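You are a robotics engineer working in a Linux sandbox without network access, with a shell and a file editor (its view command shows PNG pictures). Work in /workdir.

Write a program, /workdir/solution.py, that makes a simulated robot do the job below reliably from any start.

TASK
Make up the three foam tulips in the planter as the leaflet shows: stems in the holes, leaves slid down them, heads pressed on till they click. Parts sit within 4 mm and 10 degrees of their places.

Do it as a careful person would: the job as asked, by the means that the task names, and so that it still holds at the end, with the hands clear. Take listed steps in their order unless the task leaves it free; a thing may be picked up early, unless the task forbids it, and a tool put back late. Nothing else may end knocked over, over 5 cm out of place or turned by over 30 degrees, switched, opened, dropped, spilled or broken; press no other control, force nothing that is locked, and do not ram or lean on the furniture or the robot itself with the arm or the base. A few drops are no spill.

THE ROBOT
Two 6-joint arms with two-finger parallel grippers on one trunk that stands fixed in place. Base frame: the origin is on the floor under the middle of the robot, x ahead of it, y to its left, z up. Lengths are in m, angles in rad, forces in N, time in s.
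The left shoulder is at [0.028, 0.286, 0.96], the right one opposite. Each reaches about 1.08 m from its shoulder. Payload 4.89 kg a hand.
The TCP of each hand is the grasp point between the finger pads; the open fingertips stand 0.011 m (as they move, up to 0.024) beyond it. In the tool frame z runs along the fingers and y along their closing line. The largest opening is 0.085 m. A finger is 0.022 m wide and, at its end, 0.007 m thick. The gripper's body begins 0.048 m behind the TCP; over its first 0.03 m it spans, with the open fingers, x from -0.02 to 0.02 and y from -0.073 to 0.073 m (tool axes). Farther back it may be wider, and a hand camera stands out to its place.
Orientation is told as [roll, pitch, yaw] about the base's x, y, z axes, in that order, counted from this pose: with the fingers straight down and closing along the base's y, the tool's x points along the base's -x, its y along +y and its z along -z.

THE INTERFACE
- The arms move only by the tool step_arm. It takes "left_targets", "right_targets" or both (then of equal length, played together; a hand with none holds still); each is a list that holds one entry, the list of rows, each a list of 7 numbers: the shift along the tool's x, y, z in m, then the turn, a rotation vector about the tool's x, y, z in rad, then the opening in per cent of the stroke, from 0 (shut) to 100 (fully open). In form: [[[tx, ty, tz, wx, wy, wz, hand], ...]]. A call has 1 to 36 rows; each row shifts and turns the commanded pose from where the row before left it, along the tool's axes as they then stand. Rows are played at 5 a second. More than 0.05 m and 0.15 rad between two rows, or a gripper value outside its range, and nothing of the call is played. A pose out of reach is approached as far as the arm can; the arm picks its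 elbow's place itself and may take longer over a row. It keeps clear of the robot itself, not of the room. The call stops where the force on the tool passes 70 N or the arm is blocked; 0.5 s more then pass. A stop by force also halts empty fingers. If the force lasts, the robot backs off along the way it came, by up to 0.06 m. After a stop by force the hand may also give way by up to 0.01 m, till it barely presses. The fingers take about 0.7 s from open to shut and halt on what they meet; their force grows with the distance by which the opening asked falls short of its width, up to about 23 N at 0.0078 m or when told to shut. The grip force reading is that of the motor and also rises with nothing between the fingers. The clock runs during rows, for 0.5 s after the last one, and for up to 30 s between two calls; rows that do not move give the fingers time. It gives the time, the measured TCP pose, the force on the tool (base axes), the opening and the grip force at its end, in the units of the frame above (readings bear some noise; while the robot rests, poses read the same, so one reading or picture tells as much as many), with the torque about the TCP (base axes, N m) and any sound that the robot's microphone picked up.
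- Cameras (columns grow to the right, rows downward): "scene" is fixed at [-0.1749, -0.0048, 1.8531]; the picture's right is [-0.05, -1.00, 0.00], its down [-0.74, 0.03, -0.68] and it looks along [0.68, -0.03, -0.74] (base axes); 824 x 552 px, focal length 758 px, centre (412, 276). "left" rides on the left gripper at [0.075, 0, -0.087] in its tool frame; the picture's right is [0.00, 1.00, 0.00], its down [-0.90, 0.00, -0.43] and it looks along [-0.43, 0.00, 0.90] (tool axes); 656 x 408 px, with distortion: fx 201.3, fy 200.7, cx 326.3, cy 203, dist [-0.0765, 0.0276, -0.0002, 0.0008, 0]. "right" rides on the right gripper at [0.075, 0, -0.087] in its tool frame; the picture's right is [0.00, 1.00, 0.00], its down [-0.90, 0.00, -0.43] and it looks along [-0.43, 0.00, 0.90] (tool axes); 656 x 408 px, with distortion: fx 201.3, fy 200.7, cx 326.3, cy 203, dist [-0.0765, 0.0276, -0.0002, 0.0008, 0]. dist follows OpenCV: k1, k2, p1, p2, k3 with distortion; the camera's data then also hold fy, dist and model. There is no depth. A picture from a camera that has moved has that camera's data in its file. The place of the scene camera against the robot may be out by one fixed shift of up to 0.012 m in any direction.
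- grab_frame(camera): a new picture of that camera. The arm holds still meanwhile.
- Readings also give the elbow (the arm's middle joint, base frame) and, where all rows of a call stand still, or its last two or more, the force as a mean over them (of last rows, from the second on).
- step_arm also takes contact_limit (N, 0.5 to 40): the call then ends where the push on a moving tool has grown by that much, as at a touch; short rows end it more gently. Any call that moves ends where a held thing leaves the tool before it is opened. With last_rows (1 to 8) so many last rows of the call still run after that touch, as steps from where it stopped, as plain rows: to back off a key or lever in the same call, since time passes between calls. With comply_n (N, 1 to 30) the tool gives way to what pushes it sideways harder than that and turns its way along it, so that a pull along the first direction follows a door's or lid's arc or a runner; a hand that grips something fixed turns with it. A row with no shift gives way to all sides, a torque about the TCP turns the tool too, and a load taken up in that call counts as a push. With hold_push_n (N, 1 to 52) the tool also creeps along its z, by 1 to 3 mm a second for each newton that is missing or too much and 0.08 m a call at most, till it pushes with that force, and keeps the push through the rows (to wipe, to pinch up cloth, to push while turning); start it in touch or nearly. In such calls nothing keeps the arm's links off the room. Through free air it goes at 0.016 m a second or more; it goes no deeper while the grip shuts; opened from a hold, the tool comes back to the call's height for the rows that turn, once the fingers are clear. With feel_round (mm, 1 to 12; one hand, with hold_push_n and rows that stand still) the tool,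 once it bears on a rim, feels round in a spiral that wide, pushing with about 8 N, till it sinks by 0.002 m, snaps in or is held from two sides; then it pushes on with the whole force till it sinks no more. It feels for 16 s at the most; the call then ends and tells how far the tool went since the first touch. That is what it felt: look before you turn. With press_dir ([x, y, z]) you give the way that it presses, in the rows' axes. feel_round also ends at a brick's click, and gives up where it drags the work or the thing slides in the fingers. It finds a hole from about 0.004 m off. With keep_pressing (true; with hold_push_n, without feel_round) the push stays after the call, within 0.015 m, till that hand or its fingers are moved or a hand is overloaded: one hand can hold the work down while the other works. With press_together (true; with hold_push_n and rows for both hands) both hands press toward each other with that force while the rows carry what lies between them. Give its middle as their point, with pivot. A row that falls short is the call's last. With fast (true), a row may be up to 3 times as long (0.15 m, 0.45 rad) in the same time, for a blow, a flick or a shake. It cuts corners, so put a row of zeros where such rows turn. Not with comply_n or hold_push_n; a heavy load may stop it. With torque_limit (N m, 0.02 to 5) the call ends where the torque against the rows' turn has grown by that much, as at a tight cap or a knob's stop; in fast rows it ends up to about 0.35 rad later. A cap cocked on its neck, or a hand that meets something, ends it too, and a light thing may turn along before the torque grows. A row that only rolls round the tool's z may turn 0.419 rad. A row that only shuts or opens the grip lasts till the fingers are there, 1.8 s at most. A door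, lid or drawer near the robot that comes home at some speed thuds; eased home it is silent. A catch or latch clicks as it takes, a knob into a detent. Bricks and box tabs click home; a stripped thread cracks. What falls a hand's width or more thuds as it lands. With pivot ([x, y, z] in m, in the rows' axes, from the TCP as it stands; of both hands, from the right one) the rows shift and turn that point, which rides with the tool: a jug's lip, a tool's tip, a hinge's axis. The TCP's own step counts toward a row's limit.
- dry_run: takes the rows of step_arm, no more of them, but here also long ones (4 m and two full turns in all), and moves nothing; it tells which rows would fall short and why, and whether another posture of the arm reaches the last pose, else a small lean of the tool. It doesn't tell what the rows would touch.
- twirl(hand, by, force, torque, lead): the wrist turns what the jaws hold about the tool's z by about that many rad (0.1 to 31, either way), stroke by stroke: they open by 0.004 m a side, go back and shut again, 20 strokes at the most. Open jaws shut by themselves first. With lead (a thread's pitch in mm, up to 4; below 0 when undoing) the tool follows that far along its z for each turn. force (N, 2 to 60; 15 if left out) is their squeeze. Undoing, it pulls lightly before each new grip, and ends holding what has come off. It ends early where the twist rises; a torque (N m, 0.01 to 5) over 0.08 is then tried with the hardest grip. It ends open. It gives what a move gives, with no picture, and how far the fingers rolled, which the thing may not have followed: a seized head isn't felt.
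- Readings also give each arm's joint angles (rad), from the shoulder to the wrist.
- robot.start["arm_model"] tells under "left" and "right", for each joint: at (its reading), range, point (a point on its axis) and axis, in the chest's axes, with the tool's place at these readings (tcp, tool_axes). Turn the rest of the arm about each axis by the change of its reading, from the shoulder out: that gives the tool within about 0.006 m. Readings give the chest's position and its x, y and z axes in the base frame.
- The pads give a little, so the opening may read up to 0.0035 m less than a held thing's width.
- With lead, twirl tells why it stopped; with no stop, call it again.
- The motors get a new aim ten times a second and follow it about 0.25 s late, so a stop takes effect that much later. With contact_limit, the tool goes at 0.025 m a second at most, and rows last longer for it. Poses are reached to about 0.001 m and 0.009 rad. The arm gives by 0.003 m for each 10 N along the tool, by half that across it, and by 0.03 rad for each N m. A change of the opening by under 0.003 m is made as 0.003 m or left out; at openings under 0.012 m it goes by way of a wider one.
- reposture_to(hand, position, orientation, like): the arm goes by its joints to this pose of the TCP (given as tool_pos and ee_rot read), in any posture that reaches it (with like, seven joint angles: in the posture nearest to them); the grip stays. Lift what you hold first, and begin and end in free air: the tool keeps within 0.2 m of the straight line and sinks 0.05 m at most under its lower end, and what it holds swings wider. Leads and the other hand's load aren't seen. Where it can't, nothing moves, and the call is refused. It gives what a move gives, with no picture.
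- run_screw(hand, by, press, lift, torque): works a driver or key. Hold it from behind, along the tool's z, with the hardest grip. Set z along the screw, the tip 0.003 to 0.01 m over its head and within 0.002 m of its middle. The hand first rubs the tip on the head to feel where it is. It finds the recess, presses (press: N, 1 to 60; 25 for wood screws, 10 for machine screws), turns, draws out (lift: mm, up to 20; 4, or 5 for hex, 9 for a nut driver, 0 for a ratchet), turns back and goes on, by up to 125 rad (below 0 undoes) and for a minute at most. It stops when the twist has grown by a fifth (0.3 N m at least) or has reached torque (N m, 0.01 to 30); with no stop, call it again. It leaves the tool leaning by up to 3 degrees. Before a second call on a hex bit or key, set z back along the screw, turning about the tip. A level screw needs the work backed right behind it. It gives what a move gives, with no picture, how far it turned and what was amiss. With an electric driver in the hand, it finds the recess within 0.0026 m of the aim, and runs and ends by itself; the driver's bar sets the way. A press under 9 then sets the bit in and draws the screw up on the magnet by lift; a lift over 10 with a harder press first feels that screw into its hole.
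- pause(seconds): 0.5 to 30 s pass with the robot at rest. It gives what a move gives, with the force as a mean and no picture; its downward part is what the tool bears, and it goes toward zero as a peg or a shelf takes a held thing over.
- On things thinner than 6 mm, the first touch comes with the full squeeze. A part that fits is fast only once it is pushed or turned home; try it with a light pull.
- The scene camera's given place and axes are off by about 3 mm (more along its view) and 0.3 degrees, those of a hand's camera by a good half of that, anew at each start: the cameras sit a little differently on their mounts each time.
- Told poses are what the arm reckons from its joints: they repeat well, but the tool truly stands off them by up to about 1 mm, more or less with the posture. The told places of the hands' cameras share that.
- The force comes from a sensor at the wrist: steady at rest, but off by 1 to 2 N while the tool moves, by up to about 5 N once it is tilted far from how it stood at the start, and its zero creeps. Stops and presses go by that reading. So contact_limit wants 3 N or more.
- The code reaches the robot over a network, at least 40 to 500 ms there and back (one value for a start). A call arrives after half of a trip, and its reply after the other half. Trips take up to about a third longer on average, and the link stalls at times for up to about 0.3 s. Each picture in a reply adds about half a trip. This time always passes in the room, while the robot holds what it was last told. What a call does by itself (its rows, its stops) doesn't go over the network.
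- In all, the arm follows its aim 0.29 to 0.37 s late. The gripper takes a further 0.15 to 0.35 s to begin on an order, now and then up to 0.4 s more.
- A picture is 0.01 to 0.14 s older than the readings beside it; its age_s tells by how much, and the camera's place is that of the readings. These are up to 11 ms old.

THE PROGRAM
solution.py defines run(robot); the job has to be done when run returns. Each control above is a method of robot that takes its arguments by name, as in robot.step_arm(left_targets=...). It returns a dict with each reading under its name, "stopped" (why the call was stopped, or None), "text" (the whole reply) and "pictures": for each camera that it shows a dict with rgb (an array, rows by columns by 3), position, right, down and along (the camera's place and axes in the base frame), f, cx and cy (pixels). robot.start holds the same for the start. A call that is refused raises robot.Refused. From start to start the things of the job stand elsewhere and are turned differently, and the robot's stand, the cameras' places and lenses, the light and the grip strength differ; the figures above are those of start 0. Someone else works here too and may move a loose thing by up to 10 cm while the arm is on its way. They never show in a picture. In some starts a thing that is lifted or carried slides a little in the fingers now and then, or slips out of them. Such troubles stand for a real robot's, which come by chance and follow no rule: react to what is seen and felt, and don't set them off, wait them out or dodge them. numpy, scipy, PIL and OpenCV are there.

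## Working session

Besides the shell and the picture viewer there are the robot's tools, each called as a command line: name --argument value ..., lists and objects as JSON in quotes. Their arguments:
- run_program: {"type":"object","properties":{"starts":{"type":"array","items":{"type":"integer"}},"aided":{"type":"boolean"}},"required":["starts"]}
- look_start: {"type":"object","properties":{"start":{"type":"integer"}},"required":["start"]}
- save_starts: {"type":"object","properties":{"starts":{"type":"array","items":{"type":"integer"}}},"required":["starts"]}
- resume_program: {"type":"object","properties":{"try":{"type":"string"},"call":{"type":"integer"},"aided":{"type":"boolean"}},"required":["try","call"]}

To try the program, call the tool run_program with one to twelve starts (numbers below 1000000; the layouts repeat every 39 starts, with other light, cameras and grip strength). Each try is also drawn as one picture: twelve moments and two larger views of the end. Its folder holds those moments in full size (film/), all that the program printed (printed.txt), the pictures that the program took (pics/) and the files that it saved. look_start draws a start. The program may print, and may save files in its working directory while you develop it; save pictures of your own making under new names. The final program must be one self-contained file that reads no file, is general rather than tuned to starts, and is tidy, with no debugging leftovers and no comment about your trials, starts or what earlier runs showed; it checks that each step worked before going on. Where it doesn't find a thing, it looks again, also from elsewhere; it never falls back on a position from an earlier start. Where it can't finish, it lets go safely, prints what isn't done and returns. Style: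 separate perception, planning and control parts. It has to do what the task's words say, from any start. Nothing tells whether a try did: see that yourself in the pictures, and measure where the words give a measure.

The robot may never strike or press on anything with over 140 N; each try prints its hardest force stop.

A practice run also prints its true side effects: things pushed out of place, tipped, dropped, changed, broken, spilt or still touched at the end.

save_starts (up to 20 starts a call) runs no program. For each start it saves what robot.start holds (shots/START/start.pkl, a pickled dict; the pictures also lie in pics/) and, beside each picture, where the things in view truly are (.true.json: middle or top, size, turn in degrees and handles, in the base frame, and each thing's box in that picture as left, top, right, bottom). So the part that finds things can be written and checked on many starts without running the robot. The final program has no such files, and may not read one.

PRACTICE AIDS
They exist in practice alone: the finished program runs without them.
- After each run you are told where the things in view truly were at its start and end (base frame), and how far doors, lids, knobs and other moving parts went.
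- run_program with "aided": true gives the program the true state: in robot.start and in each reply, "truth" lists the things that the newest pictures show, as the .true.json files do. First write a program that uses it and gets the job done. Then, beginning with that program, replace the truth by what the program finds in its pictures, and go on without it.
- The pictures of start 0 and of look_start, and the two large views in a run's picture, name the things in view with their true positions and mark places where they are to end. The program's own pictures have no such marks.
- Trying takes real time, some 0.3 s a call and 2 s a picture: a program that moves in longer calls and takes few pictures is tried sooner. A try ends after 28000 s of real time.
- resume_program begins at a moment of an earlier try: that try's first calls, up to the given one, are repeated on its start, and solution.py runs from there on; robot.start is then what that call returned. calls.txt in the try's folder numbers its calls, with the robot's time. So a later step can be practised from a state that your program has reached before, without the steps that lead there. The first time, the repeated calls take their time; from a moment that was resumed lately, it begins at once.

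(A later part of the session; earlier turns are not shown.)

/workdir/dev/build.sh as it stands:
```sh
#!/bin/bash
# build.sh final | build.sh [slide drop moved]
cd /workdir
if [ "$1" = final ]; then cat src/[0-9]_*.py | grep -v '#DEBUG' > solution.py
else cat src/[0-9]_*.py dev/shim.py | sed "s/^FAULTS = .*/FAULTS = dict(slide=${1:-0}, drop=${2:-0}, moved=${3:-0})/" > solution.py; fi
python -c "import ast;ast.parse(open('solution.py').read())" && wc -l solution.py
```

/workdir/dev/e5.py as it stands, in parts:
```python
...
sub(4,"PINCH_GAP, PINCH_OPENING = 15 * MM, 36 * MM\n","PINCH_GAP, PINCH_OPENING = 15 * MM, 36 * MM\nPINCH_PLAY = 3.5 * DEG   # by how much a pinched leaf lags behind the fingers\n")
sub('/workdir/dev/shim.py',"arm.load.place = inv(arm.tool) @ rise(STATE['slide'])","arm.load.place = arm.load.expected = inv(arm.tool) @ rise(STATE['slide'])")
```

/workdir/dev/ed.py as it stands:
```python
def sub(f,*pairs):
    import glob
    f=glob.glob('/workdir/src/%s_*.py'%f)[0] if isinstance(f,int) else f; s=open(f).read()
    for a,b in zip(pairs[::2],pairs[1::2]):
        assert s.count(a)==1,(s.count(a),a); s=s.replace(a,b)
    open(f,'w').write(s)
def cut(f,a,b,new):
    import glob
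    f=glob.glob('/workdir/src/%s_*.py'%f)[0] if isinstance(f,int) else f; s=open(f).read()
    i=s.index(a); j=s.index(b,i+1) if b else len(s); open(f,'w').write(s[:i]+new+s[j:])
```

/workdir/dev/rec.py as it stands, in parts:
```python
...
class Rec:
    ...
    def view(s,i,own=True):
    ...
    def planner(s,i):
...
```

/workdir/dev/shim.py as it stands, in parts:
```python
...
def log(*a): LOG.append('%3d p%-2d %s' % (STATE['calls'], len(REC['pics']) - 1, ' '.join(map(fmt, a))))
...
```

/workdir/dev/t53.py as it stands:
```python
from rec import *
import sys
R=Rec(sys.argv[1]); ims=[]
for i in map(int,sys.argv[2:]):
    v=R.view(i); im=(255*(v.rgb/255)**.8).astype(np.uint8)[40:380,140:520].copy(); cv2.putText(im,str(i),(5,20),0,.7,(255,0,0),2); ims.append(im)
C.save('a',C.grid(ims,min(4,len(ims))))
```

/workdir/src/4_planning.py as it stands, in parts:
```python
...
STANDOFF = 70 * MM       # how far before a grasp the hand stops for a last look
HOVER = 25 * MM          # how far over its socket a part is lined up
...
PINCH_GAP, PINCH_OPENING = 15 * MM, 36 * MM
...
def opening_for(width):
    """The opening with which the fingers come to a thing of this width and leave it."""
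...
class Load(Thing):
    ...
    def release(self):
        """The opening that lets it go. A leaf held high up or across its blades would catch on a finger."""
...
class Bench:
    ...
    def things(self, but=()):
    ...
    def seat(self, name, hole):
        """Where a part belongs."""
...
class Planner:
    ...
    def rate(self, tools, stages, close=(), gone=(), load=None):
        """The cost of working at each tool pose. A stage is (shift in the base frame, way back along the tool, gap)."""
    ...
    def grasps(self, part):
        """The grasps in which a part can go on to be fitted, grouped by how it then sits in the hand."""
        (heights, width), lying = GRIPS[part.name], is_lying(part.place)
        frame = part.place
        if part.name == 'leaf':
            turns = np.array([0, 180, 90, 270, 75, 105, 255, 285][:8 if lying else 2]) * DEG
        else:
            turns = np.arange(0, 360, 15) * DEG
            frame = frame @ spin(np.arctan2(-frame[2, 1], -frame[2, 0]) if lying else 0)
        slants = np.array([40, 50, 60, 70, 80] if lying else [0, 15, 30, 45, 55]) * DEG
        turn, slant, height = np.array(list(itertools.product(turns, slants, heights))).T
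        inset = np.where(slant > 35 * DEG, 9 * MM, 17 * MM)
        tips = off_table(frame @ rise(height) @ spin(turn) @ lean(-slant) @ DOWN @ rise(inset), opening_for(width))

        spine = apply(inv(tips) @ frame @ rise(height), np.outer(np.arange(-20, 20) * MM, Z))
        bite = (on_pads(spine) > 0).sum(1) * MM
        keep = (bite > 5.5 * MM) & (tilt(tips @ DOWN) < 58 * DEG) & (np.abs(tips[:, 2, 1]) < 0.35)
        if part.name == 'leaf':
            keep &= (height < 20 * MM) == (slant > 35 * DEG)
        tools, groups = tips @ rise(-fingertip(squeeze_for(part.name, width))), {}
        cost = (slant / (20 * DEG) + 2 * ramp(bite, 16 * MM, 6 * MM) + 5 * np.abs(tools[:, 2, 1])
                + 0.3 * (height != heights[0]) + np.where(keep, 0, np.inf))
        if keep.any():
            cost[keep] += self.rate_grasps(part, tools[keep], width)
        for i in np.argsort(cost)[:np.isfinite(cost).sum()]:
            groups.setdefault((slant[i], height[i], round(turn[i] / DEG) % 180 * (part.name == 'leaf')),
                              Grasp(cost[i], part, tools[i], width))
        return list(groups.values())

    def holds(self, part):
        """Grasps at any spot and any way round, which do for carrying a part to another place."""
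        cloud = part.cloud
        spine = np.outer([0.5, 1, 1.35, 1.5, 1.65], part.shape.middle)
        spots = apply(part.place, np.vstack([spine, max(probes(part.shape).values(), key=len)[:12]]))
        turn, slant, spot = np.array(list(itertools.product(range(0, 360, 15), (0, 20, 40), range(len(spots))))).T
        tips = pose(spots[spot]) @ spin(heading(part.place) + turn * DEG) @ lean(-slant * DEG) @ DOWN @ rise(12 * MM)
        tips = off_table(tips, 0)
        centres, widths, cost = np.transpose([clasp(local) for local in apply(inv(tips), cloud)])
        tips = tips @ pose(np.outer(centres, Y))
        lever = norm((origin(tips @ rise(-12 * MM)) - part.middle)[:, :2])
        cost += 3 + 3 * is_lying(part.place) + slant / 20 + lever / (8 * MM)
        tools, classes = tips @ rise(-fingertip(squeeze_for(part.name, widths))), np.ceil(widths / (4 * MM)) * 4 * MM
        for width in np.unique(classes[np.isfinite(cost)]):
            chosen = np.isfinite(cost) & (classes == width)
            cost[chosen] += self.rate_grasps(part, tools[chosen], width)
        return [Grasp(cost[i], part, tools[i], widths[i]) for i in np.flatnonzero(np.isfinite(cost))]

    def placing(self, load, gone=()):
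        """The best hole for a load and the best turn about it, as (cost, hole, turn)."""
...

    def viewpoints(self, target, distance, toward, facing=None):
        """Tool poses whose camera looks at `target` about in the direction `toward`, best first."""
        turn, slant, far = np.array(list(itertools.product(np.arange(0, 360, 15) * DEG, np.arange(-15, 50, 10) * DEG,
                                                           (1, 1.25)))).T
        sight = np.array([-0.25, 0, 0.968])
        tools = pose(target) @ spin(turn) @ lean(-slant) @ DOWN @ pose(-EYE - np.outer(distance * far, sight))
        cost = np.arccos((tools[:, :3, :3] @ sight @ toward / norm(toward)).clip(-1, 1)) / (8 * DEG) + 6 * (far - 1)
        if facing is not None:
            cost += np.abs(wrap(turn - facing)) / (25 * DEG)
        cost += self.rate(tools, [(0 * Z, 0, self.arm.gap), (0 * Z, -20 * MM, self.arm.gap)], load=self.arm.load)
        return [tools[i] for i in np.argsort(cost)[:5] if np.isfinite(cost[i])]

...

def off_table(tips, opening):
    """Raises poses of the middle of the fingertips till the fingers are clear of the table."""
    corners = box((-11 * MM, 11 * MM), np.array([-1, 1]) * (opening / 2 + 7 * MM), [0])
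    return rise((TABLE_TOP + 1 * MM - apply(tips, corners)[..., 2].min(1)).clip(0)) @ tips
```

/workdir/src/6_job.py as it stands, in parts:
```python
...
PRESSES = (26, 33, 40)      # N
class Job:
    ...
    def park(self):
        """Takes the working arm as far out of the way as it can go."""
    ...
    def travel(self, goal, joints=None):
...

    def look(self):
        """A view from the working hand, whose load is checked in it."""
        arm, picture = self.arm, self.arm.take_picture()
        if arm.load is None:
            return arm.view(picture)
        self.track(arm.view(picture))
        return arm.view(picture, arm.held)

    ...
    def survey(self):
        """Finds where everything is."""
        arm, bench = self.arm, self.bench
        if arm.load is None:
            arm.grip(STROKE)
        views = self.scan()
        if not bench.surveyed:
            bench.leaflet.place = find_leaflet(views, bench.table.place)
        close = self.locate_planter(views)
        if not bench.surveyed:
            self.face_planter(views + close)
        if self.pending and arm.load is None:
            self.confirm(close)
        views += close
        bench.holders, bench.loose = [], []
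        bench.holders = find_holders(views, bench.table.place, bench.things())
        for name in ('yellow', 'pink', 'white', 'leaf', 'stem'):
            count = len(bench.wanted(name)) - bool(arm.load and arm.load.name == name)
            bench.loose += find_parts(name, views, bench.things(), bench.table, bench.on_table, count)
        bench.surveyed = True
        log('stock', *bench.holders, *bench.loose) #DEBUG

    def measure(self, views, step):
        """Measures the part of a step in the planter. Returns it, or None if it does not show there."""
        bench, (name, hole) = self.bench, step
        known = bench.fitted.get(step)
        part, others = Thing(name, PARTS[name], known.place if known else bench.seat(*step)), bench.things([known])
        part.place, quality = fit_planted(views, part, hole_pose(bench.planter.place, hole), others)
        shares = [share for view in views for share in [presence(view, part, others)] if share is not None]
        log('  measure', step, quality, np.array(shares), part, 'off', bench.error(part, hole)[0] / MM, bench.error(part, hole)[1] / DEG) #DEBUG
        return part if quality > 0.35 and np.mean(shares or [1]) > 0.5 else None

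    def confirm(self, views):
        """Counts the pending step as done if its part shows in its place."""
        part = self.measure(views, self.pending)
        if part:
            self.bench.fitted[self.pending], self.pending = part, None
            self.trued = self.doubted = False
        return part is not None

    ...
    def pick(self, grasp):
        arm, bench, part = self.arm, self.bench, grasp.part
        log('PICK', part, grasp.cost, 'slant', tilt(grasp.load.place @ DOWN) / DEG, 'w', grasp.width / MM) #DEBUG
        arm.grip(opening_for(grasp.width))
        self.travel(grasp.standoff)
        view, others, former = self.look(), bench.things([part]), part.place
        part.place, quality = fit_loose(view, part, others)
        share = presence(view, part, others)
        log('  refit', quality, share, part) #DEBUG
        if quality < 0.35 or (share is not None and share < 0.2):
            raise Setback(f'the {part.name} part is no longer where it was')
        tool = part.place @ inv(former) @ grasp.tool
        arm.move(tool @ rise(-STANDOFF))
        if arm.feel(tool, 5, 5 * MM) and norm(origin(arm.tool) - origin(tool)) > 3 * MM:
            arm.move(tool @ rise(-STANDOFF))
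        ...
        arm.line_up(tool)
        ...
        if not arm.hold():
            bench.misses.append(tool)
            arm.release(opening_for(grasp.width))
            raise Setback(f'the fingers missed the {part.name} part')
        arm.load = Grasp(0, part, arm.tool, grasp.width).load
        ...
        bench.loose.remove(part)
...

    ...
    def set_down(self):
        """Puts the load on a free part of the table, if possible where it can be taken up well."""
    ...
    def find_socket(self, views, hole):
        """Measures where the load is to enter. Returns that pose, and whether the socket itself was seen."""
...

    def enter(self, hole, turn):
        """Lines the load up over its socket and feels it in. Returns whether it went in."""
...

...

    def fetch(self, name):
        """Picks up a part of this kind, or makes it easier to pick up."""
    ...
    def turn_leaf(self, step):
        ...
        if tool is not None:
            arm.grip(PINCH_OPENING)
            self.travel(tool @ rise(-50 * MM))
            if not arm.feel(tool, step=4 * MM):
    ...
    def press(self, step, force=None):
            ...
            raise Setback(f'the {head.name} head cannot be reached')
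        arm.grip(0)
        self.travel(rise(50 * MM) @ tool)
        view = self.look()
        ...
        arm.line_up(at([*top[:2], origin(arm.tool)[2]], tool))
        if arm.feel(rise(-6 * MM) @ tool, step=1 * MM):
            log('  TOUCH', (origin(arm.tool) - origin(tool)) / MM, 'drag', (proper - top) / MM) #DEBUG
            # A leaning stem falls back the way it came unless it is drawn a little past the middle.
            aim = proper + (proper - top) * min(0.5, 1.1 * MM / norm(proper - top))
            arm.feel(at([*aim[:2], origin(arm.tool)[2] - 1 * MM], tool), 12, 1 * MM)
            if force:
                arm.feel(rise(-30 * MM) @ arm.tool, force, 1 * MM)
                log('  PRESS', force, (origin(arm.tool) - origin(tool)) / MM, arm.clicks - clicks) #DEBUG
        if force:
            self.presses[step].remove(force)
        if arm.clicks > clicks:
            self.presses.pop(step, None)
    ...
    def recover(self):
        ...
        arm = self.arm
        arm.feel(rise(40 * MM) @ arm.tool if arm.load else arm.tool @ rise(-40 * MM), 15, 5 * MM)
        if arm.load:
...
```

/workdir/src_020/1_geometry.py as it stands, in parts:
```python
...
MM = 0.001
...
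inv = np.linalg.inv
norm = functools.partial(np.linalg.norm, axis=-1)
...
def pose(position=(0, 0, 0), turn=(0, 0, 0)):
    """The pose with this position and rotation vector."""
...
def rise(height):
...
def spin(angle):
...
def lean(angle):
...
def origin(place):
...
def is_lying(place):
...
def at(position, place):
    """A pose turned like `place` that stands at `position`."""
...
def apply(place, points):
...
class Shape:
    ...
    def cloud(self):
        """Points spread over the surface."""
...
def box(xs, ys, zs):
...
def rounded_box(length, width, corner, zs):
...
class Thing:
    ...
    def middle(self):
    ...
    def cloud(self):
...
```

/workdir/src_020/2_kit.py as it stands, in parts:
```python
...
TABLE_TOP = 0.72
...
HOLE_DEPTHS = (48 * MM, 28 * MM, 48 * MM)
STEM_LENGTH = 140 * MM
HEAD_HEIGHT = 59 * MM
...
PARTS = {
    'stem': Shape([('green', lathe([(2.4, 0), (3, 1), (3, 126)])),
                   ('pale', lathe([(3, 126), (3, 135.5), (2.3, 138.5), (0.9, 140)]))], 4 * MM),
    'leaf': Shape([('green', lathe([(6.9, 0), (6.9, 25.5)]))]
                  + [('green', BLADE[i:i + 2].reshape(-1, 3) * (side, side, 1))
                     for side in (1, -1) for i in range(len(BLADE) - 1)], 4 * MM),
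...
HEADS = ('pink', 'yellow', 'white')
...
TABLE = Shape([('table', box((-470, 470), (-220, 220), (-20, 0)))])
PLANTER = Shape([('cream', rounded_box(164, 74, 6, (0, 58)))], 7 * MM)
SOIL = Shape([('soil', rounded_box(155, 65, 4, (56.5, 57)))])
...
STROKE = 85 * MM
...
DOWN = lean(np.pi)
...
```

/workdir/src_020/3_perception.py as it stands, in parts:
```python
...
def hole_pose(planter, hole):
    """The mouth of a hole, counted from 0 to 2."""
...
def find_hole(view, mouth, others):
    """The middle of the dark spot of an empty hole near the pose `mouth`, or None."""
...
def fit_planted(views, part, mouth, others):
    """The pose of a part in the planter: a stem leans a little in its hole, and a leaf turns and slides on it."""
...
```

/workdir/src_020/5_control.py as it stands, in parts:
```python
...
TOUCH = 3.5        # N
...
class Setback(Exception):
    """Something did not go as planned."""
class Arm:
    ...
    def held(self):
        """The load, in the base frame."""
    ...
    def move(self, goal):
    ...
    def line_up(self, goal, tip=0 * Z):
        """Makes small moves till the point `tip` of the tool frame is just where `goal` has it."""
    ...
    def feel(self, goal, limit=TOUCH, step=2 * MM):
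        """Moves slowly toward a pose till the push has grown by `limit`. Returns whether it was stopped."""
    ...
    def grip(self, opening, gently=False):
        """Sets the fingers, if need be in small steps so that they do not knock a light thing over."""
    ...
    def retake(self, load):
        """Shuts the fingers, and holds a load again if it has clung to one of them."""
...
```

```bash
cd /workdir && grep -E "SETBACK|FAULT|thud|PICK|SET DOWN|stock" runs/022_start130/log.txt | cut -c1-175 | awk '$1>200' | sed -n '1,32p' | sed 's/<rack[^>]*>//; s/<board[^>]*>//g'; echo; grep -E "TOUCH|measure \('(yellow|pink|white)|PINCH" runs/022_start129/log.txt | cut -c1-130 | grep -v -E "pink|white" | tail -32
```

```text
214 p72 FAULT drop 0
214 p72 PICK <leaf e[1.8 -1.6 -0.9] t0.4/0.0 y-1.1> 0.23 slant 0.00 w 19.00
228 p75 SETBACK the leaf part is not in the hand
248 p84 stock    <yellow e[0.5 -0.8 -0.9] t0.1/0.0> <pink e[1.0 -0.7 0.2] t75
248 p84 FAULT drop 1
248 p84 PICK <leaf e[-0.1 -1.5 -0.2] t0.0/0.0 y0.0> 0.05 slant 0.00 w 19.00
260 p86 FAULT dropping 5 28
261 p86     mv 28  e [-0.7 -0.3 0.4] 0.25 F [0.0 0.5 -0.7] gap 12.10 0.10 t 700.00  thud
263 p87 SETBACK the leaf part is not in the hand
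283 p96 stock    <yellow e[0.8 -1.0 -0.7] t0.3/0.0> <pink e[0.6 -0.3 0.9] t72.
283 p96 FAULT drop 1
283 p96 PICK <leaf e[0.6 -1.7 -0.8] t0.2/0.0 y-0.2> 0.42 slant 0.00 w 19.00
292 p98 FAULT dropping 0 23
295 p99 SETBACK the leaf part is not in the hand
315 p108 stock    <yellow e[0.9 -1.0 -0.6] t0.3/0.0> <pink e[1.7 -0.7 -0.5] t7
315 p108 FAULT slide 18.34
315 p108 PICK <leaf e[0.5 -1.0 -0.2] t0.3/0.0 y-0.3> 1.63 slant 15.00 w 19.00
336 p113 FAULT moved [-66.8 -47.3 0.0]
336 p113 PICK <leaf e[-65.5 -48.9 -0.4] t90.3/87.0> 3.46 slant 40.00 w 19.00
339 p114 SETBACK the leaf part is no longer where it was
359 p123 stock    <yellow e[0.7 -1.0 -0.6] t0.3/0.0> <pink e[0.8 -0.7 0.5] t7
359 p123 PICK <leaf e[1.7 -2.5 0.8] t87.0/87.0> 2.97 slant 40.00 w 19.00
382 p128 PICK <leaf e[1.6 -3.1 0.8] t87.0/87.0> 6.91 slant 50.00 w 19.00
422 p139 FAULT drop 1
422 p139 PICK <pink e[0.8 -0.7 0.5] t71.9/73.0> 19.03 slant 110.95 w 32.86
431 p141 FAULT dropping 14 36
432 p141     mv 36  e [-1.5 -1.2 -1.8] 0.43 F [0.4 -0.1 -0.3] gap 19.60 0.00 t 1162.60  thud
435 p141 SET DOWN <pink e[-102.7 -38.7 -12.5] t71.7/0.0> 0.00
456 p150 stock    <yellow e[0.7 -0.8 -1.2] t0.4/0.0> <white e[-0.1 -1.6 -0.6] 
456 p150 SETBACK no pink part is to be seen
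475 p159 stock    <yellow e[1.0 -0.9 -1.1] t0.5/0.0> <white e[0.1 -1.7 -0.5] t
475 p159 SETBACK no pink part is to be seen

175 p51   TOUCH [0.1 0.0 1.7] drag [-3.4 1.4 0.0]
205 p57   TOUCH [0.4 0.4 1.7] drag [-4.0 0.2 0.0]
243 p69   measure ('yellow', 1) 0.05 [0.3 0.3 0.3 0.2] <yellow e[9.2 -50.1 20.2] t0.7/1.0> off 1.74 -0.00
265 p74   measure ('yellow', 1) 0.81 [1.0] <yellow e[0.4 -0.8 -0.9] t2.0/2.0> off 4.95 0.01
268 p75   measure ('yellow', 1) 0.83 [1.0] <yellow e[0.4 -0.5 -0.9] t2.0/2.0> off 5.05 0.01
273 p75   TOUCH [-0.4 -0.1 1.7] drag [-5.3 -3.0 0.1]
285 p78   measure ('yellow', 1) 0.77 [1.0 1.0 1.0] <yellow e[1.1 -1.0 -0.4] t1.3/1.0> off 3.34 0.01
285 p78 PINCH ('leaf', 1) 44.54
297 p79   measure ('yellow', 1) 0.86 [1.0] <yellow e[1.2 -0.4 -0.4] t1.4/1.0> off 3.58 0.01
300 p79   TOUCH [0.4 0.4 1.3] drag [-3.9 1.6 0.6]
310 p82   measure ('yellow', 1) 0.79 [1.0 1.0 1.0] <yellow e[1.0 -0.4 -0.8] t1.4/1.0> off 3.51 0.01
312 p83   measure ('yellow', 1) 0.80 [1.0] <yellow e[1.0 -0.3 -0.8] t1.4/1.0> off 3.47 0.01
314 p83   TOUCH [0.7 0.3 1.7] drag [-3.7 1.6 1.0]
325 p86   measure ('yellow', 1) 0.79 [1.0 1.0 1.0] <yellow e[0.9 -0.5 -1.1] t1.3/1.0> off 3.53 0.01
327 p87   measure ('yellow', 1) 0.82 [1.0] <yellow e[0.8 -0.2 -1.1] t1.3/1.0> off 3.37 0.01
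329 p87   TOUCH [0.3 -0.3 2.0] drag [-3.5 1.5 1.3]
340 p90   measure ('yellow', 1) 0.79 [1.0 1.0 1.0] <yellow e[0.8 -1.2 -1.4] t1.2/1.0> off 3.24 0.02
342 p91   measure ('yellow', 1) 0.80 [1.0] <yellow e[0.9 -1.3 -1.4] t1.2/1.0> off 3.35 0.02
344 p91   TOUCH [0.8 -0.1 1.9] drag [-2.3 2.7 1.6]
355 p94   measure ('yellow', 1) 0.83 [1.0 1.0 1.0] <yellow e[1.6 -0.2 -1.8] t1.2/1.0> off 3.39 0.02
357 p95   measure ('yellow', 1) 0.82 [1.0] <yellow e[1.5 -0.1 -1.8] t1.1/1.0> off 3.22 0.02
361 p95   TOUCH [0.1 -0.0 2.6] drag [-1.9 2.5 2.0]
372 p98   measure ('yellow', 1) 0.84 [1.0 1.0 1.0] <yellow e[1.6 -0.8 -1.9] t1.4/1.0> off 3.78 0.01
374 p99   measure ('yellow', 1) 0.81 [1.0] <yellow e[1.4 -0.7 -1.9] t1.3/1.0> off 3.60 0.01
376 p99   TOUCH [0.7 -0.3 2.6] drag [-3.0 2.0 2.1]
387 p102   measure ('yellow', 1) 0.85 [1.0 1.0 1.0] <yellow e[1.4 -1.3 -1.9] t1.4/1.0> off 3.91 0.01
389 p103   measure ('yellow', 1) 0.78 [1.0] <yellow e[1.5 -1.1 -1.9] t1.5/1.0> off 3.90 0.01
391 p103   TOUCH [-0.4 0.1 2.8] drag [-3.2 2.5 2.1]
402 p106   measure ('yellow', 1) 0.80 [1.0 1.0 1.0] <yellow e[1.2 -0.8 -2.0] t1.2/1.0> off 3.58 0.03
404 p107   measure ('yellow', 1) 0.77 [1.0] <yellow e[1.1 -0.8 -2.0] t1.1/1.0> off 3.52 0.03
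406 p107   TOUCH [-0.6 0.3 2.7] drag [-0.3 3.3 2.2]
416 p110   measure ('yellow', 1) 0.83 [1.0 1.0 1.0] <yellow e[1.5 -1.1 -2.1] t1.5/1.0> off 4.14 0.02
```

```bash
cd /workdir && grep -E "SETBACK|FAULT|thud|PICK|SET DOWN|cand stem|measure" runs/022_start120/log.txt | cut -c1-135 | head -50; cd dev; python t53.py 022_start120 $(grep -E "stock" ../runs/022_start120/log.txt | sed -n 6p | awk '{p=substr($2,2); print p-3,p-2,p-1,p}')
```

```text
 20 p11   cand stem 0.60 0.87 <stem e[-1.4 0.2 -0.8] t1.3/1.0>
 20 p11   cand stem 0.60 0.86 <stem e[-1.3 -0.3 -0.9] t1.0/1.0>
 20 p11   cand stem 0.60 0.82 <stem e[-1.2 -0.0 -1.1] t0.8/1.0>
 20 p11 FAULT moved [60.1 -50.2 0.0]
 20 p11 PICK <stem e[58.7 -50.5 -0.9] t1.0/1.0> 0.06 slant 0.00 w 6.00
 23 p12 SETBACK the stem part is no longer where it was
 43 p21   cand stem 0.60 0.82 <stem e[-1.3 0.5 -0.9] t1.1/1.0>
 43 p21   cand stem 0.60 0.81 <stem e[-1.4 0.2 -0.9] t1.4/1.0>
 43 p21   cand stem 0.60 0.81 <stem e[-1.4 0.1 -1.1] t1.2/1.0>
 43 p21 FAULT drop 1
 43 p21 PICK <stem e[-1.4 0.2 -0.9] t1.4/1.0> 0.06 slant 0.00 w 6.00
 53 p23 FAULT dropping 5 11
 55 p24 SETBACK the stem part is not in the hand
 75 p33   measure ('stem', 0) 0.12 [0.1 0.7 0.7 0.8] <stem e[42.0 -50.1 34.9] t2.1/117.0> off 1.58 0.02
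 75 p33   cand stem 0.60 0.85 <stem e[-1.3 0.2 -1.0] t1.3/1.0>
 75 p33   cand stem 0.60 0.82 <stem e[-1.1 0.6 -0.8] t0.8/1.0>
 75 p33   cand stem 0.60 0.71 <stem e[-1.2 -0.3 -1.1] t116.3/117.0>
 75 p33 FAULT drop 1
 75 p33 PICK <stem e[-1.3 0.2 -1.0] t1.3/1.0> 0.07 slant 0.00 w 6.00
 86 p35 FAULT dropping 1 11
 88 p36 SETBACK the stem part is not in the hand
108 p45   measure ('stem', 0) 0.10 [0.1 0.7 0.7 0.8] <stem e[41.8 -49.8 35.0] t1.7/117.0> off 1.25 0.01
108 p45   cand stem 0.60 0.88 <stem e[-1.0 -0.7 -0.0] t90.0/90.0>
108 p45   cand stem 0.60 0.84 <stem e[-1.2 0.0 -0.8] t0.8/1.0>
108 p45   cand stem 0.60 0.72 <stem e[-1.1 -0.2 -1.1] t116.4/117.0>
108 p45 FAULT drop 1
108 p45 PICK <stem e[-1.2 0.0 -0.8] t0.8/1.0> 0.90 slant 0.00 w 6.00
118 p47 FAULT dropping 5 11
120 p48 SETBACK the stem part is not in the hand
140 p57   measure ('stem', 0) 0.10 [1.0 0.8 0.8 0.7] <stem e[-12.1 10.5 18.0] t1.2/89.0> off 0.87 -0.00
140 p57   cand stem 0.60 0.88 <stem e[-1.1 -0.5 -0.0] t90.0/90.0>
140 p57   cand stem 0.60 0.85 <stem e[-2.2 -0.5 -0.6] t88.8/89.0>
140 p57   cand stem 0.60 0.74 <stem e[-1.6 -0.0 -1.1] t116.6/117.0>
140 p57 FAULT drop 1
140 p57 PICK <stem e[-1.6 -0.0 -1.1] t116.6/117.0> 3.87 slant 70.00 w 6.00
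149 p59 FAULT dropping 12 30
150 p59     mv 30  e [-0.6 -0.9 0.4] 0.16 F [0.7 -0.5 -0.6] gap 0.00 31.90 t 425.10  thud
151 p60 SETBACK the stem part is not in the hand
171 p69   measure ('stem', 0) 0.07 [0.0 0.6 0.3 0.3] <stem e[-7.0 16.5 18.0] t1.4/89.0> off 1.07 0.00
171 p69   cand stem 0.60 0.86 <stem e[-1.1 -0.1 -1.0] t88.4/89.0>
171 p69   cand stem 0.60 0.84 <stem e[-0.8 -0.6 -0.0] t90.0/90.0>
171 p69   cand stem 0.60 0.62 <stem e[-1.6 -0.2 -1.0] t89.9/90.0>
171 p69 FAULT drop 1
171 p69 PICK <pink e[-0.8 -0.8 1.1] t97.0/97.0> 15.71 slant 116.22 w 34.00
180 p71 FAULT dropping 6 21
183 p71 SET DOWN <pink e[-152.1 276.3 -82.0] t96.9/97.0> -0.01
204 p80   cand stem 0.60 0.86 <stem e[-1.0 -0.7 -0.0] t90.0/90.0>
204 p80   cand stem 0.60 0.83 <stem e[-2.1 0.1 -0.8] t88.7/89.0>
204 p80   cand stem 0.60 0.67 <stem e[-1.5 -0.3 -0.3] t96.7/97.0>
204 p80 PICK <yellow e[-1.3 -1.0 -1.6] t0.2/0.0> 1.15 slant 0.00 w 34.50
```

View /workdir/view/a.png

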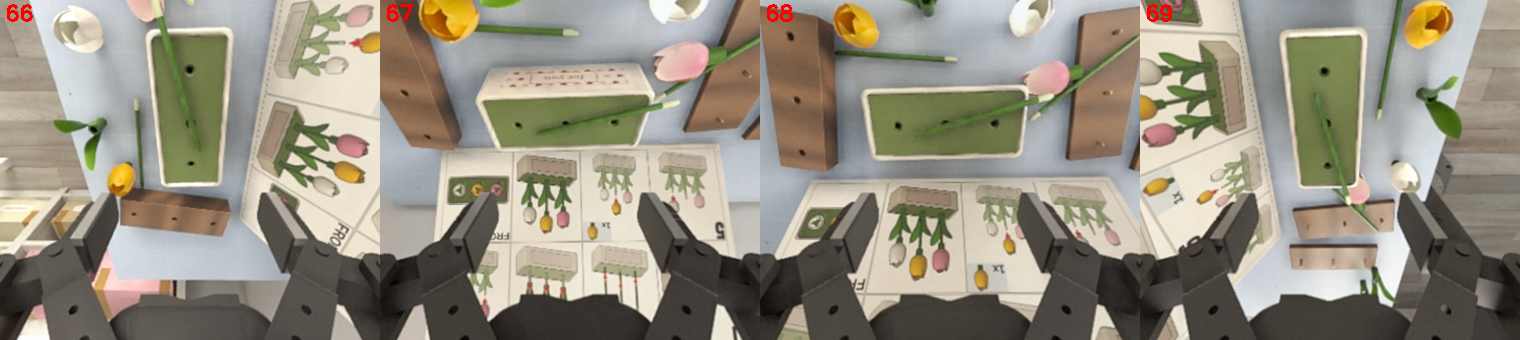

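```bash
cd /workdir && grep -n "PLANTER\|off_table\|arm.grip(" src/*.py | cut -c1-150 && cat > /tmp/e3.py <<'EOF'
import sys; sys.path.insert(0,'/workdir/dev')
from ed import *
# A: safe finger setting
sub(4,"""    def viewpoints(self, target""",'''    def finger_room(self, opening):
        """The nearest pose back along the tool at which the empty fingers meet nothing on their way to an opening."""
        tools = self.arm.tool @ rise(-np.arange(0, 0.13, 0.02))
        cost = self.rate(tools, [(0 * Z, 0, gap) for gap in np.linspace(self.arm.gap, opening, 5)])
        return tools[np.isfinite(cost).argmax()]

    def viewpoints(self, target''')
sub(6,"""    def look(self):
""",'''    def set_fingers(self, opening):
        """Sets the empty fingers, first drawing them back from anything that they would meet."""
        arm = self.arm
        if opening != arm.opening:
            tool = self.planner.finger_room(opening)
            if norm(origin(tool) - origin(arm.tool)) > 1 * MM:
                log('  ROOM', norm(origin(tool) - origin(arm.tool)) / MM) #DEBUG
                arm.move(tool)
            arm.grip(opening)
            if arm.gap > opening + 4 * MM:
                arm.release(STROKE)
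                raise Setback('something came between the fingers')

    def look(self):
''',
"""        if arm.load is None:
            arm.grip(STROKE)
""","""        if arm.load is None:
            self.set_fingers(STROKE)
""",
"        arm.grip(opening_for(grasp.width))\n        self.travel","        self.set_fingers(opening_for(grasp.width))\n        self.travel",
"            arm.grip(PINCH_OPENING)\n","            self.set_fingers(PINCH_OPENING)\n",
"        arm.grip(0)\n","        self.set_fingers(0)\n",
"            arm.grip(STROKE)\n            self.park()","            self.set_fingers(STROKE)\n            self.park()",
# D
"""            arm.move(tool @ rise(-STANDOFF))
            raise Setback(f'something is in""","""            bench.misses.append(tool)
            arm.move(tool @ rise(-STANDOFF))
            raise Setback(f'something is in""",
# C
"""        if self.pending and arm.load is None:
            self.confirm(close)
""","""        if self.pending and arm.load is None:
            self.confirm(close)
        self.check_holes(close)
""",
"""    def confirm(self, views):
""",'''    def check_holes(self, views):
        """Strikes off any tulip that has come out of its hole."""
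        bench = self.bench
        for hole in range(3):
            own = [step for step in bench.fitted if step[1] == hole]
            others = [part for step, part in bench.fitted.items() if step not in own]
            spots = [find_hole(view, hole_pose(bench.planter.place, hole), others) for view in views]
            log('  holes', hole, len(own), sum(spot is not None for spot in spots)) #DEBUG
            if sum(spot is not None for spot in spots) > 1 and not any(self.measure(views, step) for step in own):
                for step in own:
                    del bench.fitted[step]
                    self.presses.pop(step, None)

    def confirm(self, views):
''',
# F: re-anchor height
"""        known = bench.fitted.get(step)
        part, others = Thing(name, PARTS[name], known.place if known else bench.seat(*step)), bench.things([known])
""","""        known, place = bench.fitted.get(step), bench.seat(*step)
        if known:
            place = rise(origin(place)[2] - origin(known.place)[2]) @ known.place
        part, others = Thing(name, PARTS[name], place), bench.things([known])
""")
cut(6,"        if arm.feel(rise(-6 * MM) @ tool, step=1 * MM):\n","        if force:\n            self.presses","""        if arm.feel(rise(-6 * MM) @ tool, step=1 * MM):
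            log('  TOUCH', (origin(arm.tool) - origin(tool)) / MM, 'drag', (proper - top) / MM) #DEBUG
            # Tipped as far as it goes, a stem has its foot at the far side of the hole. Drawn a little
            # past the middle from there, it comes to rest against that side, nearly upright.
            inward, level = (proper - top)[:2] / norm((proper - top)[:2]), origin(arm.tool)[2] - 1 * MM
            for offset in [1 * MM] if force else [-HEAD_SWAYS[step[1]], 1.7 * MM]:
                arm.feel(at([*(proper[:2] + offset * inward), level], tool), 12, 1 * MM)
            if force:
                arm.feel(rise(-30 * MM) @ arm.tool, force, 1 * MM)
                log('  PRESS', force, (origin(arm.tool) - origin(tool)) / MM, arm.clicks - clicks) #DEBUG
""")
sub(2,"""STEM_LENGTH =""","""HEAD_SWAYS = (4 * MM, 7.5 * MM, 4 * MM)    # how far the play in each hole lets the top of a tulip lean
STEM_LENGTH =""",
"rounded_box(164, 74, 6, (0, 58))","rounded_box(164, 74, 6, (0, 56))")
# B, E
cut(6,"    def enter(self, hole, turn):","    def fetch(self, name):",'''    def gauge(self, socket):
        """Learns how far a held stem has slid, by drawing it up and setting its foot on the soil beside the hole."""
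        arm, load = self.arm, self.arm.load
        foot = at(origin(socket) - 10 * MM * self.bench.table.place[:3, 1], arm.held.place)
        tool = foot @ inv(load.place)
        arm.feel(rise(35 * MM + max(origin(tool)[2] - origin(arm.tool)[2], 0)) @ arm.tool, 15, 4 * MM)
        arm.feel(at([*origin(tool)[:2], origin(arm.tool)[2]], tool), 6, 4 * MM)
        if arm.feel(rise(-8 * MM) @ tool, step=3 * MM):
            log('  GAUGE', (origin(arm.tool) - origin(tool)) / MM) #DEBUG
            load.place = load.expected = load.expected @ rise(origin(tool)[2] - origin(arm.tool)[2])

    def enter(self, hole, turn):
        """Lines the load up over its socket and feels it in. Returns whether it went in."""
        arm, load = self.arm, self.arm.load
        socket, depth = self.bench.socket(load.name, hole)

        def over(height):
            return socket @ rise(height) @ spin(turn) @ inv(load.place)

        def reached():
            return (origin(socket) - origin(arm.held.place))[2]

        self.travel(over(HOVER + 35 * MM))
        high = self.look()
        socket, _ = self.find_socket([high], hole)
        for attempt, aside in enumerate(np.array([0, 0, 2.5, -2.5, 0, 5, -5]) * MM):
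            arm.feel(over(HOVER), 6, 5 * MM)
            low = self.look()
            if not load.sure:
                return False
            socket, seen = self.find_socket([high, low], hole)
            sight = origin(arm.held.place) - origin(low.place)
            socket = pose(aside * sight * (1, 1, 0) / norm(sight[:2])) @ socket
            if not arm.feel(over(6 * MM), step=4 * MM):
                arm.line_up(over(6 * MM), origin(load.place))
                arm.feel(over(-11 * MM))
            log('  ENTER', aside / MM, reached() / MM) #DEBUG
            if reached() > 7 * MM:
                if load.name == 'stem':
                    arm.feel(over(-depth + 6 * MM), 6, 4 * MM)
                else:
                    socket = at(origin(self.bench.seat('stem', hole) @ rise(STEM_LENGTH)), socket)
                # A leaf slides home by itself. A stem has to meet the hole's floor, and a head the stem's tip.
                borne = arm.feel(over(-depth - 9 * MM * (load.name != 'leaf')), 4, 1.5 * MM)
                log('  HOME', reached() / MM, borne) #DEBUG
                passed = load.name in HEADS and reached() > depth + 2.5 * MM
                if reached() > max(0.6 * depth * (load.name != 'stem'), 8 * MM) and (borne or load.name == 'leaf') and not passed:
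                    return True
            elif load.name == 'stem' and attempt % 4 == 0:
                self.gauge(socket)
            elif reached() < -3 * MM:
                # An early touch means that the load has slid down in the fingers.
                load.place = load.expected = load.expected @ rise(reached())
            arm.feel(rise((HOVER + reached()).clip(5 * MM)) @ arm.tool, 15, 4 * MM)
            if not seen and load.name != 'stem':
                break
        return False

    def fit_load(self):
        """Brings the load to its place, or sets it down to be taken afresh."""
        arm, load, clicks = self.arm, self.arm.load, self.arm.clicks
        _, hole, turn = self.planner.placing(load)
        if hole is not None and load.sure:
            self.pending = (load.name, hole)
            try:
                entered = self.enter(hole, turn)
            except Setback:
                # A part that slips from the fingers as it enters is left where it is.
                foot = origin(inv(self.bench.socket(*self.pending)[0]) @ arm.tool @ load.place)
                entered = arm.squeeze < 1 and foot[2] < 0 and norm(foot[:2]) < 10 * MM
                if not entered:
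                    raise
            if entered:
                if load.name in HEADS and arm.clicks == clicks:
                    self.presses[self.pending] = list(PRESSES)
                arm.release(load.release)
                if not self.confirm([self.look()]):
                    arm.retake(load)
                    raise Setback(f'the {load.name} part does not show in its place')
                return
            load.failures += 1
            if load.name == 'stem' and load.failures < 3:
                raise Setback('the stem did not go in')
        self.set_down()
        self.survey()

''')
sub(6,"arm.feel(rise(40 * MM) @ arm.tool if arm.load else","arm.feel(rise(65 * MM) @ arm.tool if arm.load else")
# G
cut(4,"def off_table(",None,'''def off_floor(tips, opening, part):
    """Raises poses of the middle of the fingertips till the fingers are clear of what a part rests on."""
    lowest = part.cloud[:, 2].min()
    floor = lowest if is_lying(part.place) and lowest > TABLE_TOP + 6 * MM else TABLE_TOP
    corners = box((-11 * MM, 11 * MM), np.array([-1, 1]) * (opening / 2 + 7 * MM), [0])
    return rise((floor + 1 * MM - apply(tips, corners)[..., 2].min(1)).clip(0)) @ tips


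''')
sub(4,"""        tips = off_table(frame @ rise(height) @ spin(turn) @ lean(-slant) @ DOWN @ rise(inset), opening_for(width))
""","""        tips = frame @ rise(height) @ spin(turn) @ lean(-slant) @ DOWN @ rise(inset)
        tips = off_floor(tips, opening_for(width), part)
""","tips = off_table(tips, 0)","tips = off_floor(tips, 0, part)")
EOF
python /tmp/e3.py && dev/build.sh && cd dev && cat > t54.py <<'EOF'
from rec import *
import re
for d,i in (('022_start120',69),('022_start120',140),('022_start132',103),('022_start132',113)):
    R=Rec(d); i=min(i,len(R.pics)-2)
    while len(R.bench(i).loose)<3: i+=1
    P=R.planner(i+1); B=P.bench
    for part in [t for t in B.loose if is_lying(t.place)]:
        G=sorted(P.grasps(part),key=lambda g:g.cost); H=sorted(P.holds(part),key=lambda g:g.cost)
        print(d,i,part.name,part.middle.round(3),'low',round((part.cloud[:,2].min()-TABLE_TOP)*1e3,1),[round(g.cost,1) for g in G[:3]],[round(g.cost,1) for g in H[:3]])
import collections; cnt=collections.Counter()
for d in sorted(glob.glob('/workdir/runs/02[012]_start*')):
    n=os.path.basename(d); R=None
    for l in open(d+'/log.txt'):
        m=re.match(r'\s*\d+ p(\d+)\s+stock',l)
        if m and int(m.group(1))>15:
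            R=R or Rec(n); i=int(m.group(1)); B=R.bench(i)
            if not B.fitted: continue
            V=[R.view(j) for j in range(i-3,i+1)]
            for hole in range(3):
                own=[s for s in B.fitted if s[1]==hole]; others=[p for s,p in B.fitted.items() if s not in own]
                k=sum(find_hole(v,hole_pose(B.planter.place,hole),others) is not None for v in V); cnt[len(own),k]+=1
                if own and k>1: print(n,i,hole,len(own),k)
print(sorted(cnt.items()))
EOF
python t54.py
```

```text
src/2_kit.py:47:PLANTER = Shape([('cream', rounded_box(164, 74, 6, (0, 58)))], 7 * MM)
src/3_perception.py:423:        soil = view.cover([Thing('soil', SOIL, thing.place) for thing in known if thing.shape is PLANTER])
src/3_perception.py:571:    if thing.shape is PLANTER:
src/4_planning.py:74:        self.planter = Thing('planter', PLANTER, planter)
src/4_planning.py:267:        tips = off_table(frame @ rise(height) @ spin(turn) @ lean(-slant) @ DOWN @ rise(inset), opening_for(width))
src/4_planning.py:291:        tips = off_table(tips, 0)
src/4_planning.py:447:def off_table(tips, opening):
src/6_job.py:162:            arm.grip(STROKE)
src/6_job.py:203:        arm.grip(opening_for(grasp.width))
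src/6_job.py:217:        arm.grip(squeeze_for(part.name, grasp.width), gently=part.name != 'stem')
src/6_job.py:400:            arm.grip(PINCH_OPENING)
src/6_job.py:404:                arm.grip(PINCH_GAP)
src/6_job.py:413:        arm.grip(0)
src/6_job.py:511:            arm.grip(STROKE)
2204 solution.py
022_start120 69 pink [ 0.63 -0.04  0.74] low 0.1 [] [np.float64(15.3), np.float64(16.8), np.float64(18.2)]
022_start120 69 stem [ 0.72 -0.08  0.78] low 54.3 [np.float64(13.8), np.float64(14.1), np.float64(14.6)] [np.float64(21.4), np.float64(25.3), np.float64(25.6)]
022_start120 69 stem [ 0.74 -0.19  0.72] low -0.0 [] []
022_start120 69 stem [ 0.61 -0.02  0.73] low 8.9 [] []
022_start120 140 pink [ 1.   -0.29  0.74] low 0.1 [] []
022_start120 140 stem [ 0.73 -0.08  0.78] low 53.9 [] [np.float64(27.6), np.float64(28.6)]
022_start132 103 leaf [0.53 0.07 0.74] low 7.6 [np.float64(10.4), np.float64(10.6), np.float64(10.9)] [np.float64(12.4), np.float64(12.7), np.float64(12.8)]
022_start132 113 leaf [0.53 0.07 0.74] low 7.4 [np.float64(9.4), np.float64(10.1), np.float64(10.2)] [np.float64(12.4), np.float64(12.6), np.float64(12.8)]
020_start26 28 0 1 4
020_start37 47 2 1 3
020_start38 47 0 1 3
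020_start42 55 0 2 2
020_start42 55 1 2 2
020_start53 46 0 2 2
020_start53 46 1 2 2
020_start53 46 2 1 3
020_start60 42 1 1 4
020_start60 42 2 1 3
020_start60 57 2 1 3
020_start60 67 2 1 3
020_start60 77 2 1 3
020_start60 86 2 1 4
020_start60 95 2 1 2
020_start60 103 2 1 4
020_start60 112 1 2 2
020_start60 112 2 1 3
020_start60 120 2 1 4
020_start60 129 2 1 3
020_start60 138 0 2 2
020_start60 138 2 1 4
020_start60 147 2 1 3
020_start60 155 2 1 4
020_start60 164 2 1 3
020_start60 172 2 1 4
021_start102 47 2 1 3
021_start107 43 1 1 4
021_start107 43 2 1 3
021_start107 59 1 2 2
021_start107 59 2 1 3
021_start60 42 1 1 4
021_start60 42 2 1 3
021_start60 58 0 2 2
021_start60 58 2 1 3
021_start80 70 1 2 2
021_start80 70 2 3 2
021_start84 47 0 1 2
021_start84 47 1 2 3
021_start87 47 0 2 2
021_start87 47 2 1 3
021_start98 42 0 1 3
021_start98 42 1 2 2
021_start98 42 2 1 3
021_start98 58 0 2 2
021_start98 58 1 2 2
021_start98 58 2 1 3
021_start99 42 0 1 4
021_start99 42 2 1 3
021_start99 58 2 1 3
022_start117 33 0 1 3
022_start117 33 2 1 4
022_start117 43 0 1 3
022_start117 43 2 1 4
022_start117 67 0 1 2
022_start117 67 1 2 2
022_start117 67 2 1 2
022_start117 83 0 2 2
022_start117 83 1 2 2
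022_start117 83 2 1 4
022_start117 103 0 2 3
022_start117 103 1 2 2
022_start117 103 2 2 2
022_start117 115 0 2 3
022_start117 115 1 2 2
022_start117 115 2 2 2
022_start117 135 0 2 2
022_start117 135 1 2 2
022_start117 135 2 2 2
022_start117 145 0 2 2
022_start117 145 1 2 2
022_start117 145 2 2 2
022_start117 156 0 2 3
022_start117 156 1 2 2
022_start117 156 2 2 2
022_start117 179 2 3 2
022_start118 28 0 1 4
022_start118 40 0 1 3
022_start118 56 0 1 3
022_start118 56 2 1 3
022_start118 67 0 1 3
022_start118 67 2 1 3
022_start118 82 0 1 2
022_start118 82 1 1 3
022_start118 82 2 1 3
022_start118 94 0 1 2
022_start118 94 1 1 3
022_start118 94 2 1 3
022_start118 116 2 1 3
022_start118 126 1 2 2
022_start118 126 2 1 3
022_start120 126 0 1 3
022_start120 126 1 1 3
022_start120 137 0 1 3
022_start120 137 1 1 2
022_start120 146 0 1 4
022_start120 146 1 1 3
022_start120 155 0 1 3
022_start120 155 1 1 3
022_start120 164 0 1 4
022_start120 164 1 1 2
022_start120 173 0 1 3
022_start120 173 1 1 3
022_start120 182 0 1 4
022_start120 182 1 1 2
022_start120 191 0 1 3
022_start120 191 1 1 3
022_start120 200 0 1 4
022_start120 200 1 1 3
022_start120 209 0 1 3
022_start120 209 1 1 3
022_start120 218 0 1 4
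022_start120 218 1 1 3
022_start120 227 0 1 3
022_start120 227 1 1 2
022_start120 236 0 1 4
022_start120 236 1 1 2
022_start120 245 0 1 3
022_start120 245 1 1 4
022_start127 55 0 1 3
022_start127 55 2 1 4
022_start127 92 2 3 2
022_start127 103 2 3 2
022_start127 114 2 3 2
022_start128 76 2 3 2
022_start128 91 0 3 3
022_start128 106 1 2 2
022_start128 127 0 3 3
022_start128 127 2 3 3
022_start128 136 0 3 2
022_start128 145 0 3 2
022_start128 154 0 3 3
022_start128 154 1 2 2
022_start128 172 0 3 3
022_start128 172 1 2 2
022_start128 181 1 2 3
022_start130 51 0 1 4
022_start130 67 0 1 4
022_start130 67 2 1 4
022_start130 84 0 1 3
022_start130 84 1 1 4
022_start130 84 2 1 3
022_start130 96 0 1 3
022_start130 96 1 1 4
022_start130 96 2 1 3
022_start130 108 0 1 3
022_start130 108 1 1 4
022_start130 108 2 1 3
022_start130 123 0 1 2
022_start130 123 2 1 4
022_start130 150 0 2 2
022_start130 159 0 2 2
022_start130 168 0 2 2
022_start130 177 0 2 2
022_start130 186 0 2 2
022_start130 195 0 2 2
022_start130 222 0 2 2
022_start130 240 0 2 2
022_start130 249 0 2 2
022_start131 46 1 2 2
022_start131 46 2 1 3
022_start131 58 1 2 2
022_start131 58 2 1 3
022_start131 94 0 3 2
022_start131 94 2 3 4
022_start131 111 2 3 2
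022_start132 41 0 1 3
022_start132 41 2 1 2
022_start132 52 0 1 4
022_start132 52 2 1 3
022_start132 83 0 1 3
022_start132 83 1 2 2
022_start132 83 2 2 3
022_start132 103 0 1 3
022_start132 103 2 2 2
022_start132 113 0 1 3
022_start132 113 1 2 2
022_start132 113 2 2 2
022_start132 123 0 1 3
022_start132 123 2 2 2
022_start132 133 0 1 3
022_start132 133 1 2 3
022_start132 133 2 2 3
022_start132 145 0 1 3
022_start132 145 1 2 2
022_start132 145 2 2 3
022_start132 156 0 1 3
022_start132 156 1 2 2
022_start132 156 2 2 3
[((0, 0), 2), ((0, 3), 16), ((0, 4), 13), ((1, 1), 1), ((1, 2), 13), ((1, 3), 69), ((1, 4), 31), ((2, 0), 22), ((2, 1), 69), ((2, 2), 50), ((2, 3), 10), ((3, 0), 10), ((3, 1), 14), ((3, 2), 10), ((3, 3), 5), ((3, 4), 1)]
```

```bash
cd /workdir && cat > /tmp/e4.py <<'EOF'
import sys; sys.path.insert(0,'/workdir/dev')
from ed import *
cut(6,"    def check_holes(self, views):","    def confirm(",'''    def check_holes(self, views):
        """Strikes off any tulip of which nothing shows in its hole any more."""
        for hole in range(3):
            steps = [step for step in self.bench.fitted if step[1] == hole]
            if len(views) > 2 and not any(self.measure(views, step) for step in reversed(steps)):
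                for step in steps:
                    del self.bench.fitted[step]
                    self.presses.pop(step, None)

''')
EOF
python /tmp/e4.py && cd dev && cat > t54.py <<'EOF'
from rec import *
import re
res=[]
for d in sorted(glob.glob('/workdir/runs/02[012]_start*')):
    n=os.path.basename(d); R=None; k=0
    for l in open(d+'/log.txt'):
        m=re.match(r'\s*\d+ p(\d+)\s+stock',l)
        if m and int(m.group(1))>15 and k<6:
            R=R or Rec(n); i=int(m.group(1)); B=R.bench(i); k+=1
            if not B.fitted: continue
            V=[R.view(j) for j in range(i-3,i+1)]
            for hole in range(3):
                own=[s for s in B.fitted if s[1]==hole]; qs=[]
                for s in own[::-1]:
                    part=B.fitted[s]; p,q=fit_planted(V,part,hole_pose(B.planter.place,hole),B.things([part])); qs.append(q)
                    if q>.5: break
                if own: res.append((max(qs),n,i,hole,len(own),'load' in R.pics[i]))
res.sort(); print(len(res))
for r in res[:14]: print('%.2f'%r[0],*r[1:])
EOF
python t54.py
```

```text
165
0.08 022_start132 103 0 1 False
0.09 022_start132 113 0 1 False
0.10 022_start132 123 0 1 False
0.25 022_start128 127 1 2 False
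0.25 022_start128 136 1 2 False
0.26 022_start128 106 1 2 False
0.31 022_start128 118 1 2 False
0.55 022_start131 111 2 3 False
0.56 021_start80 70 2 3 False
0.58 022_start127 103 2 3 False
0.59 022_start128 136 2 3 False
0.60 022_start128 127 2 3 False
0.62 022_start129 69 2 3 False
0.62 022_start128 76 2 3 False
```

```bash
cd /workdir && dev/build.sh 0.25 0.06 0.03
```

```text
2200 solution.py
```

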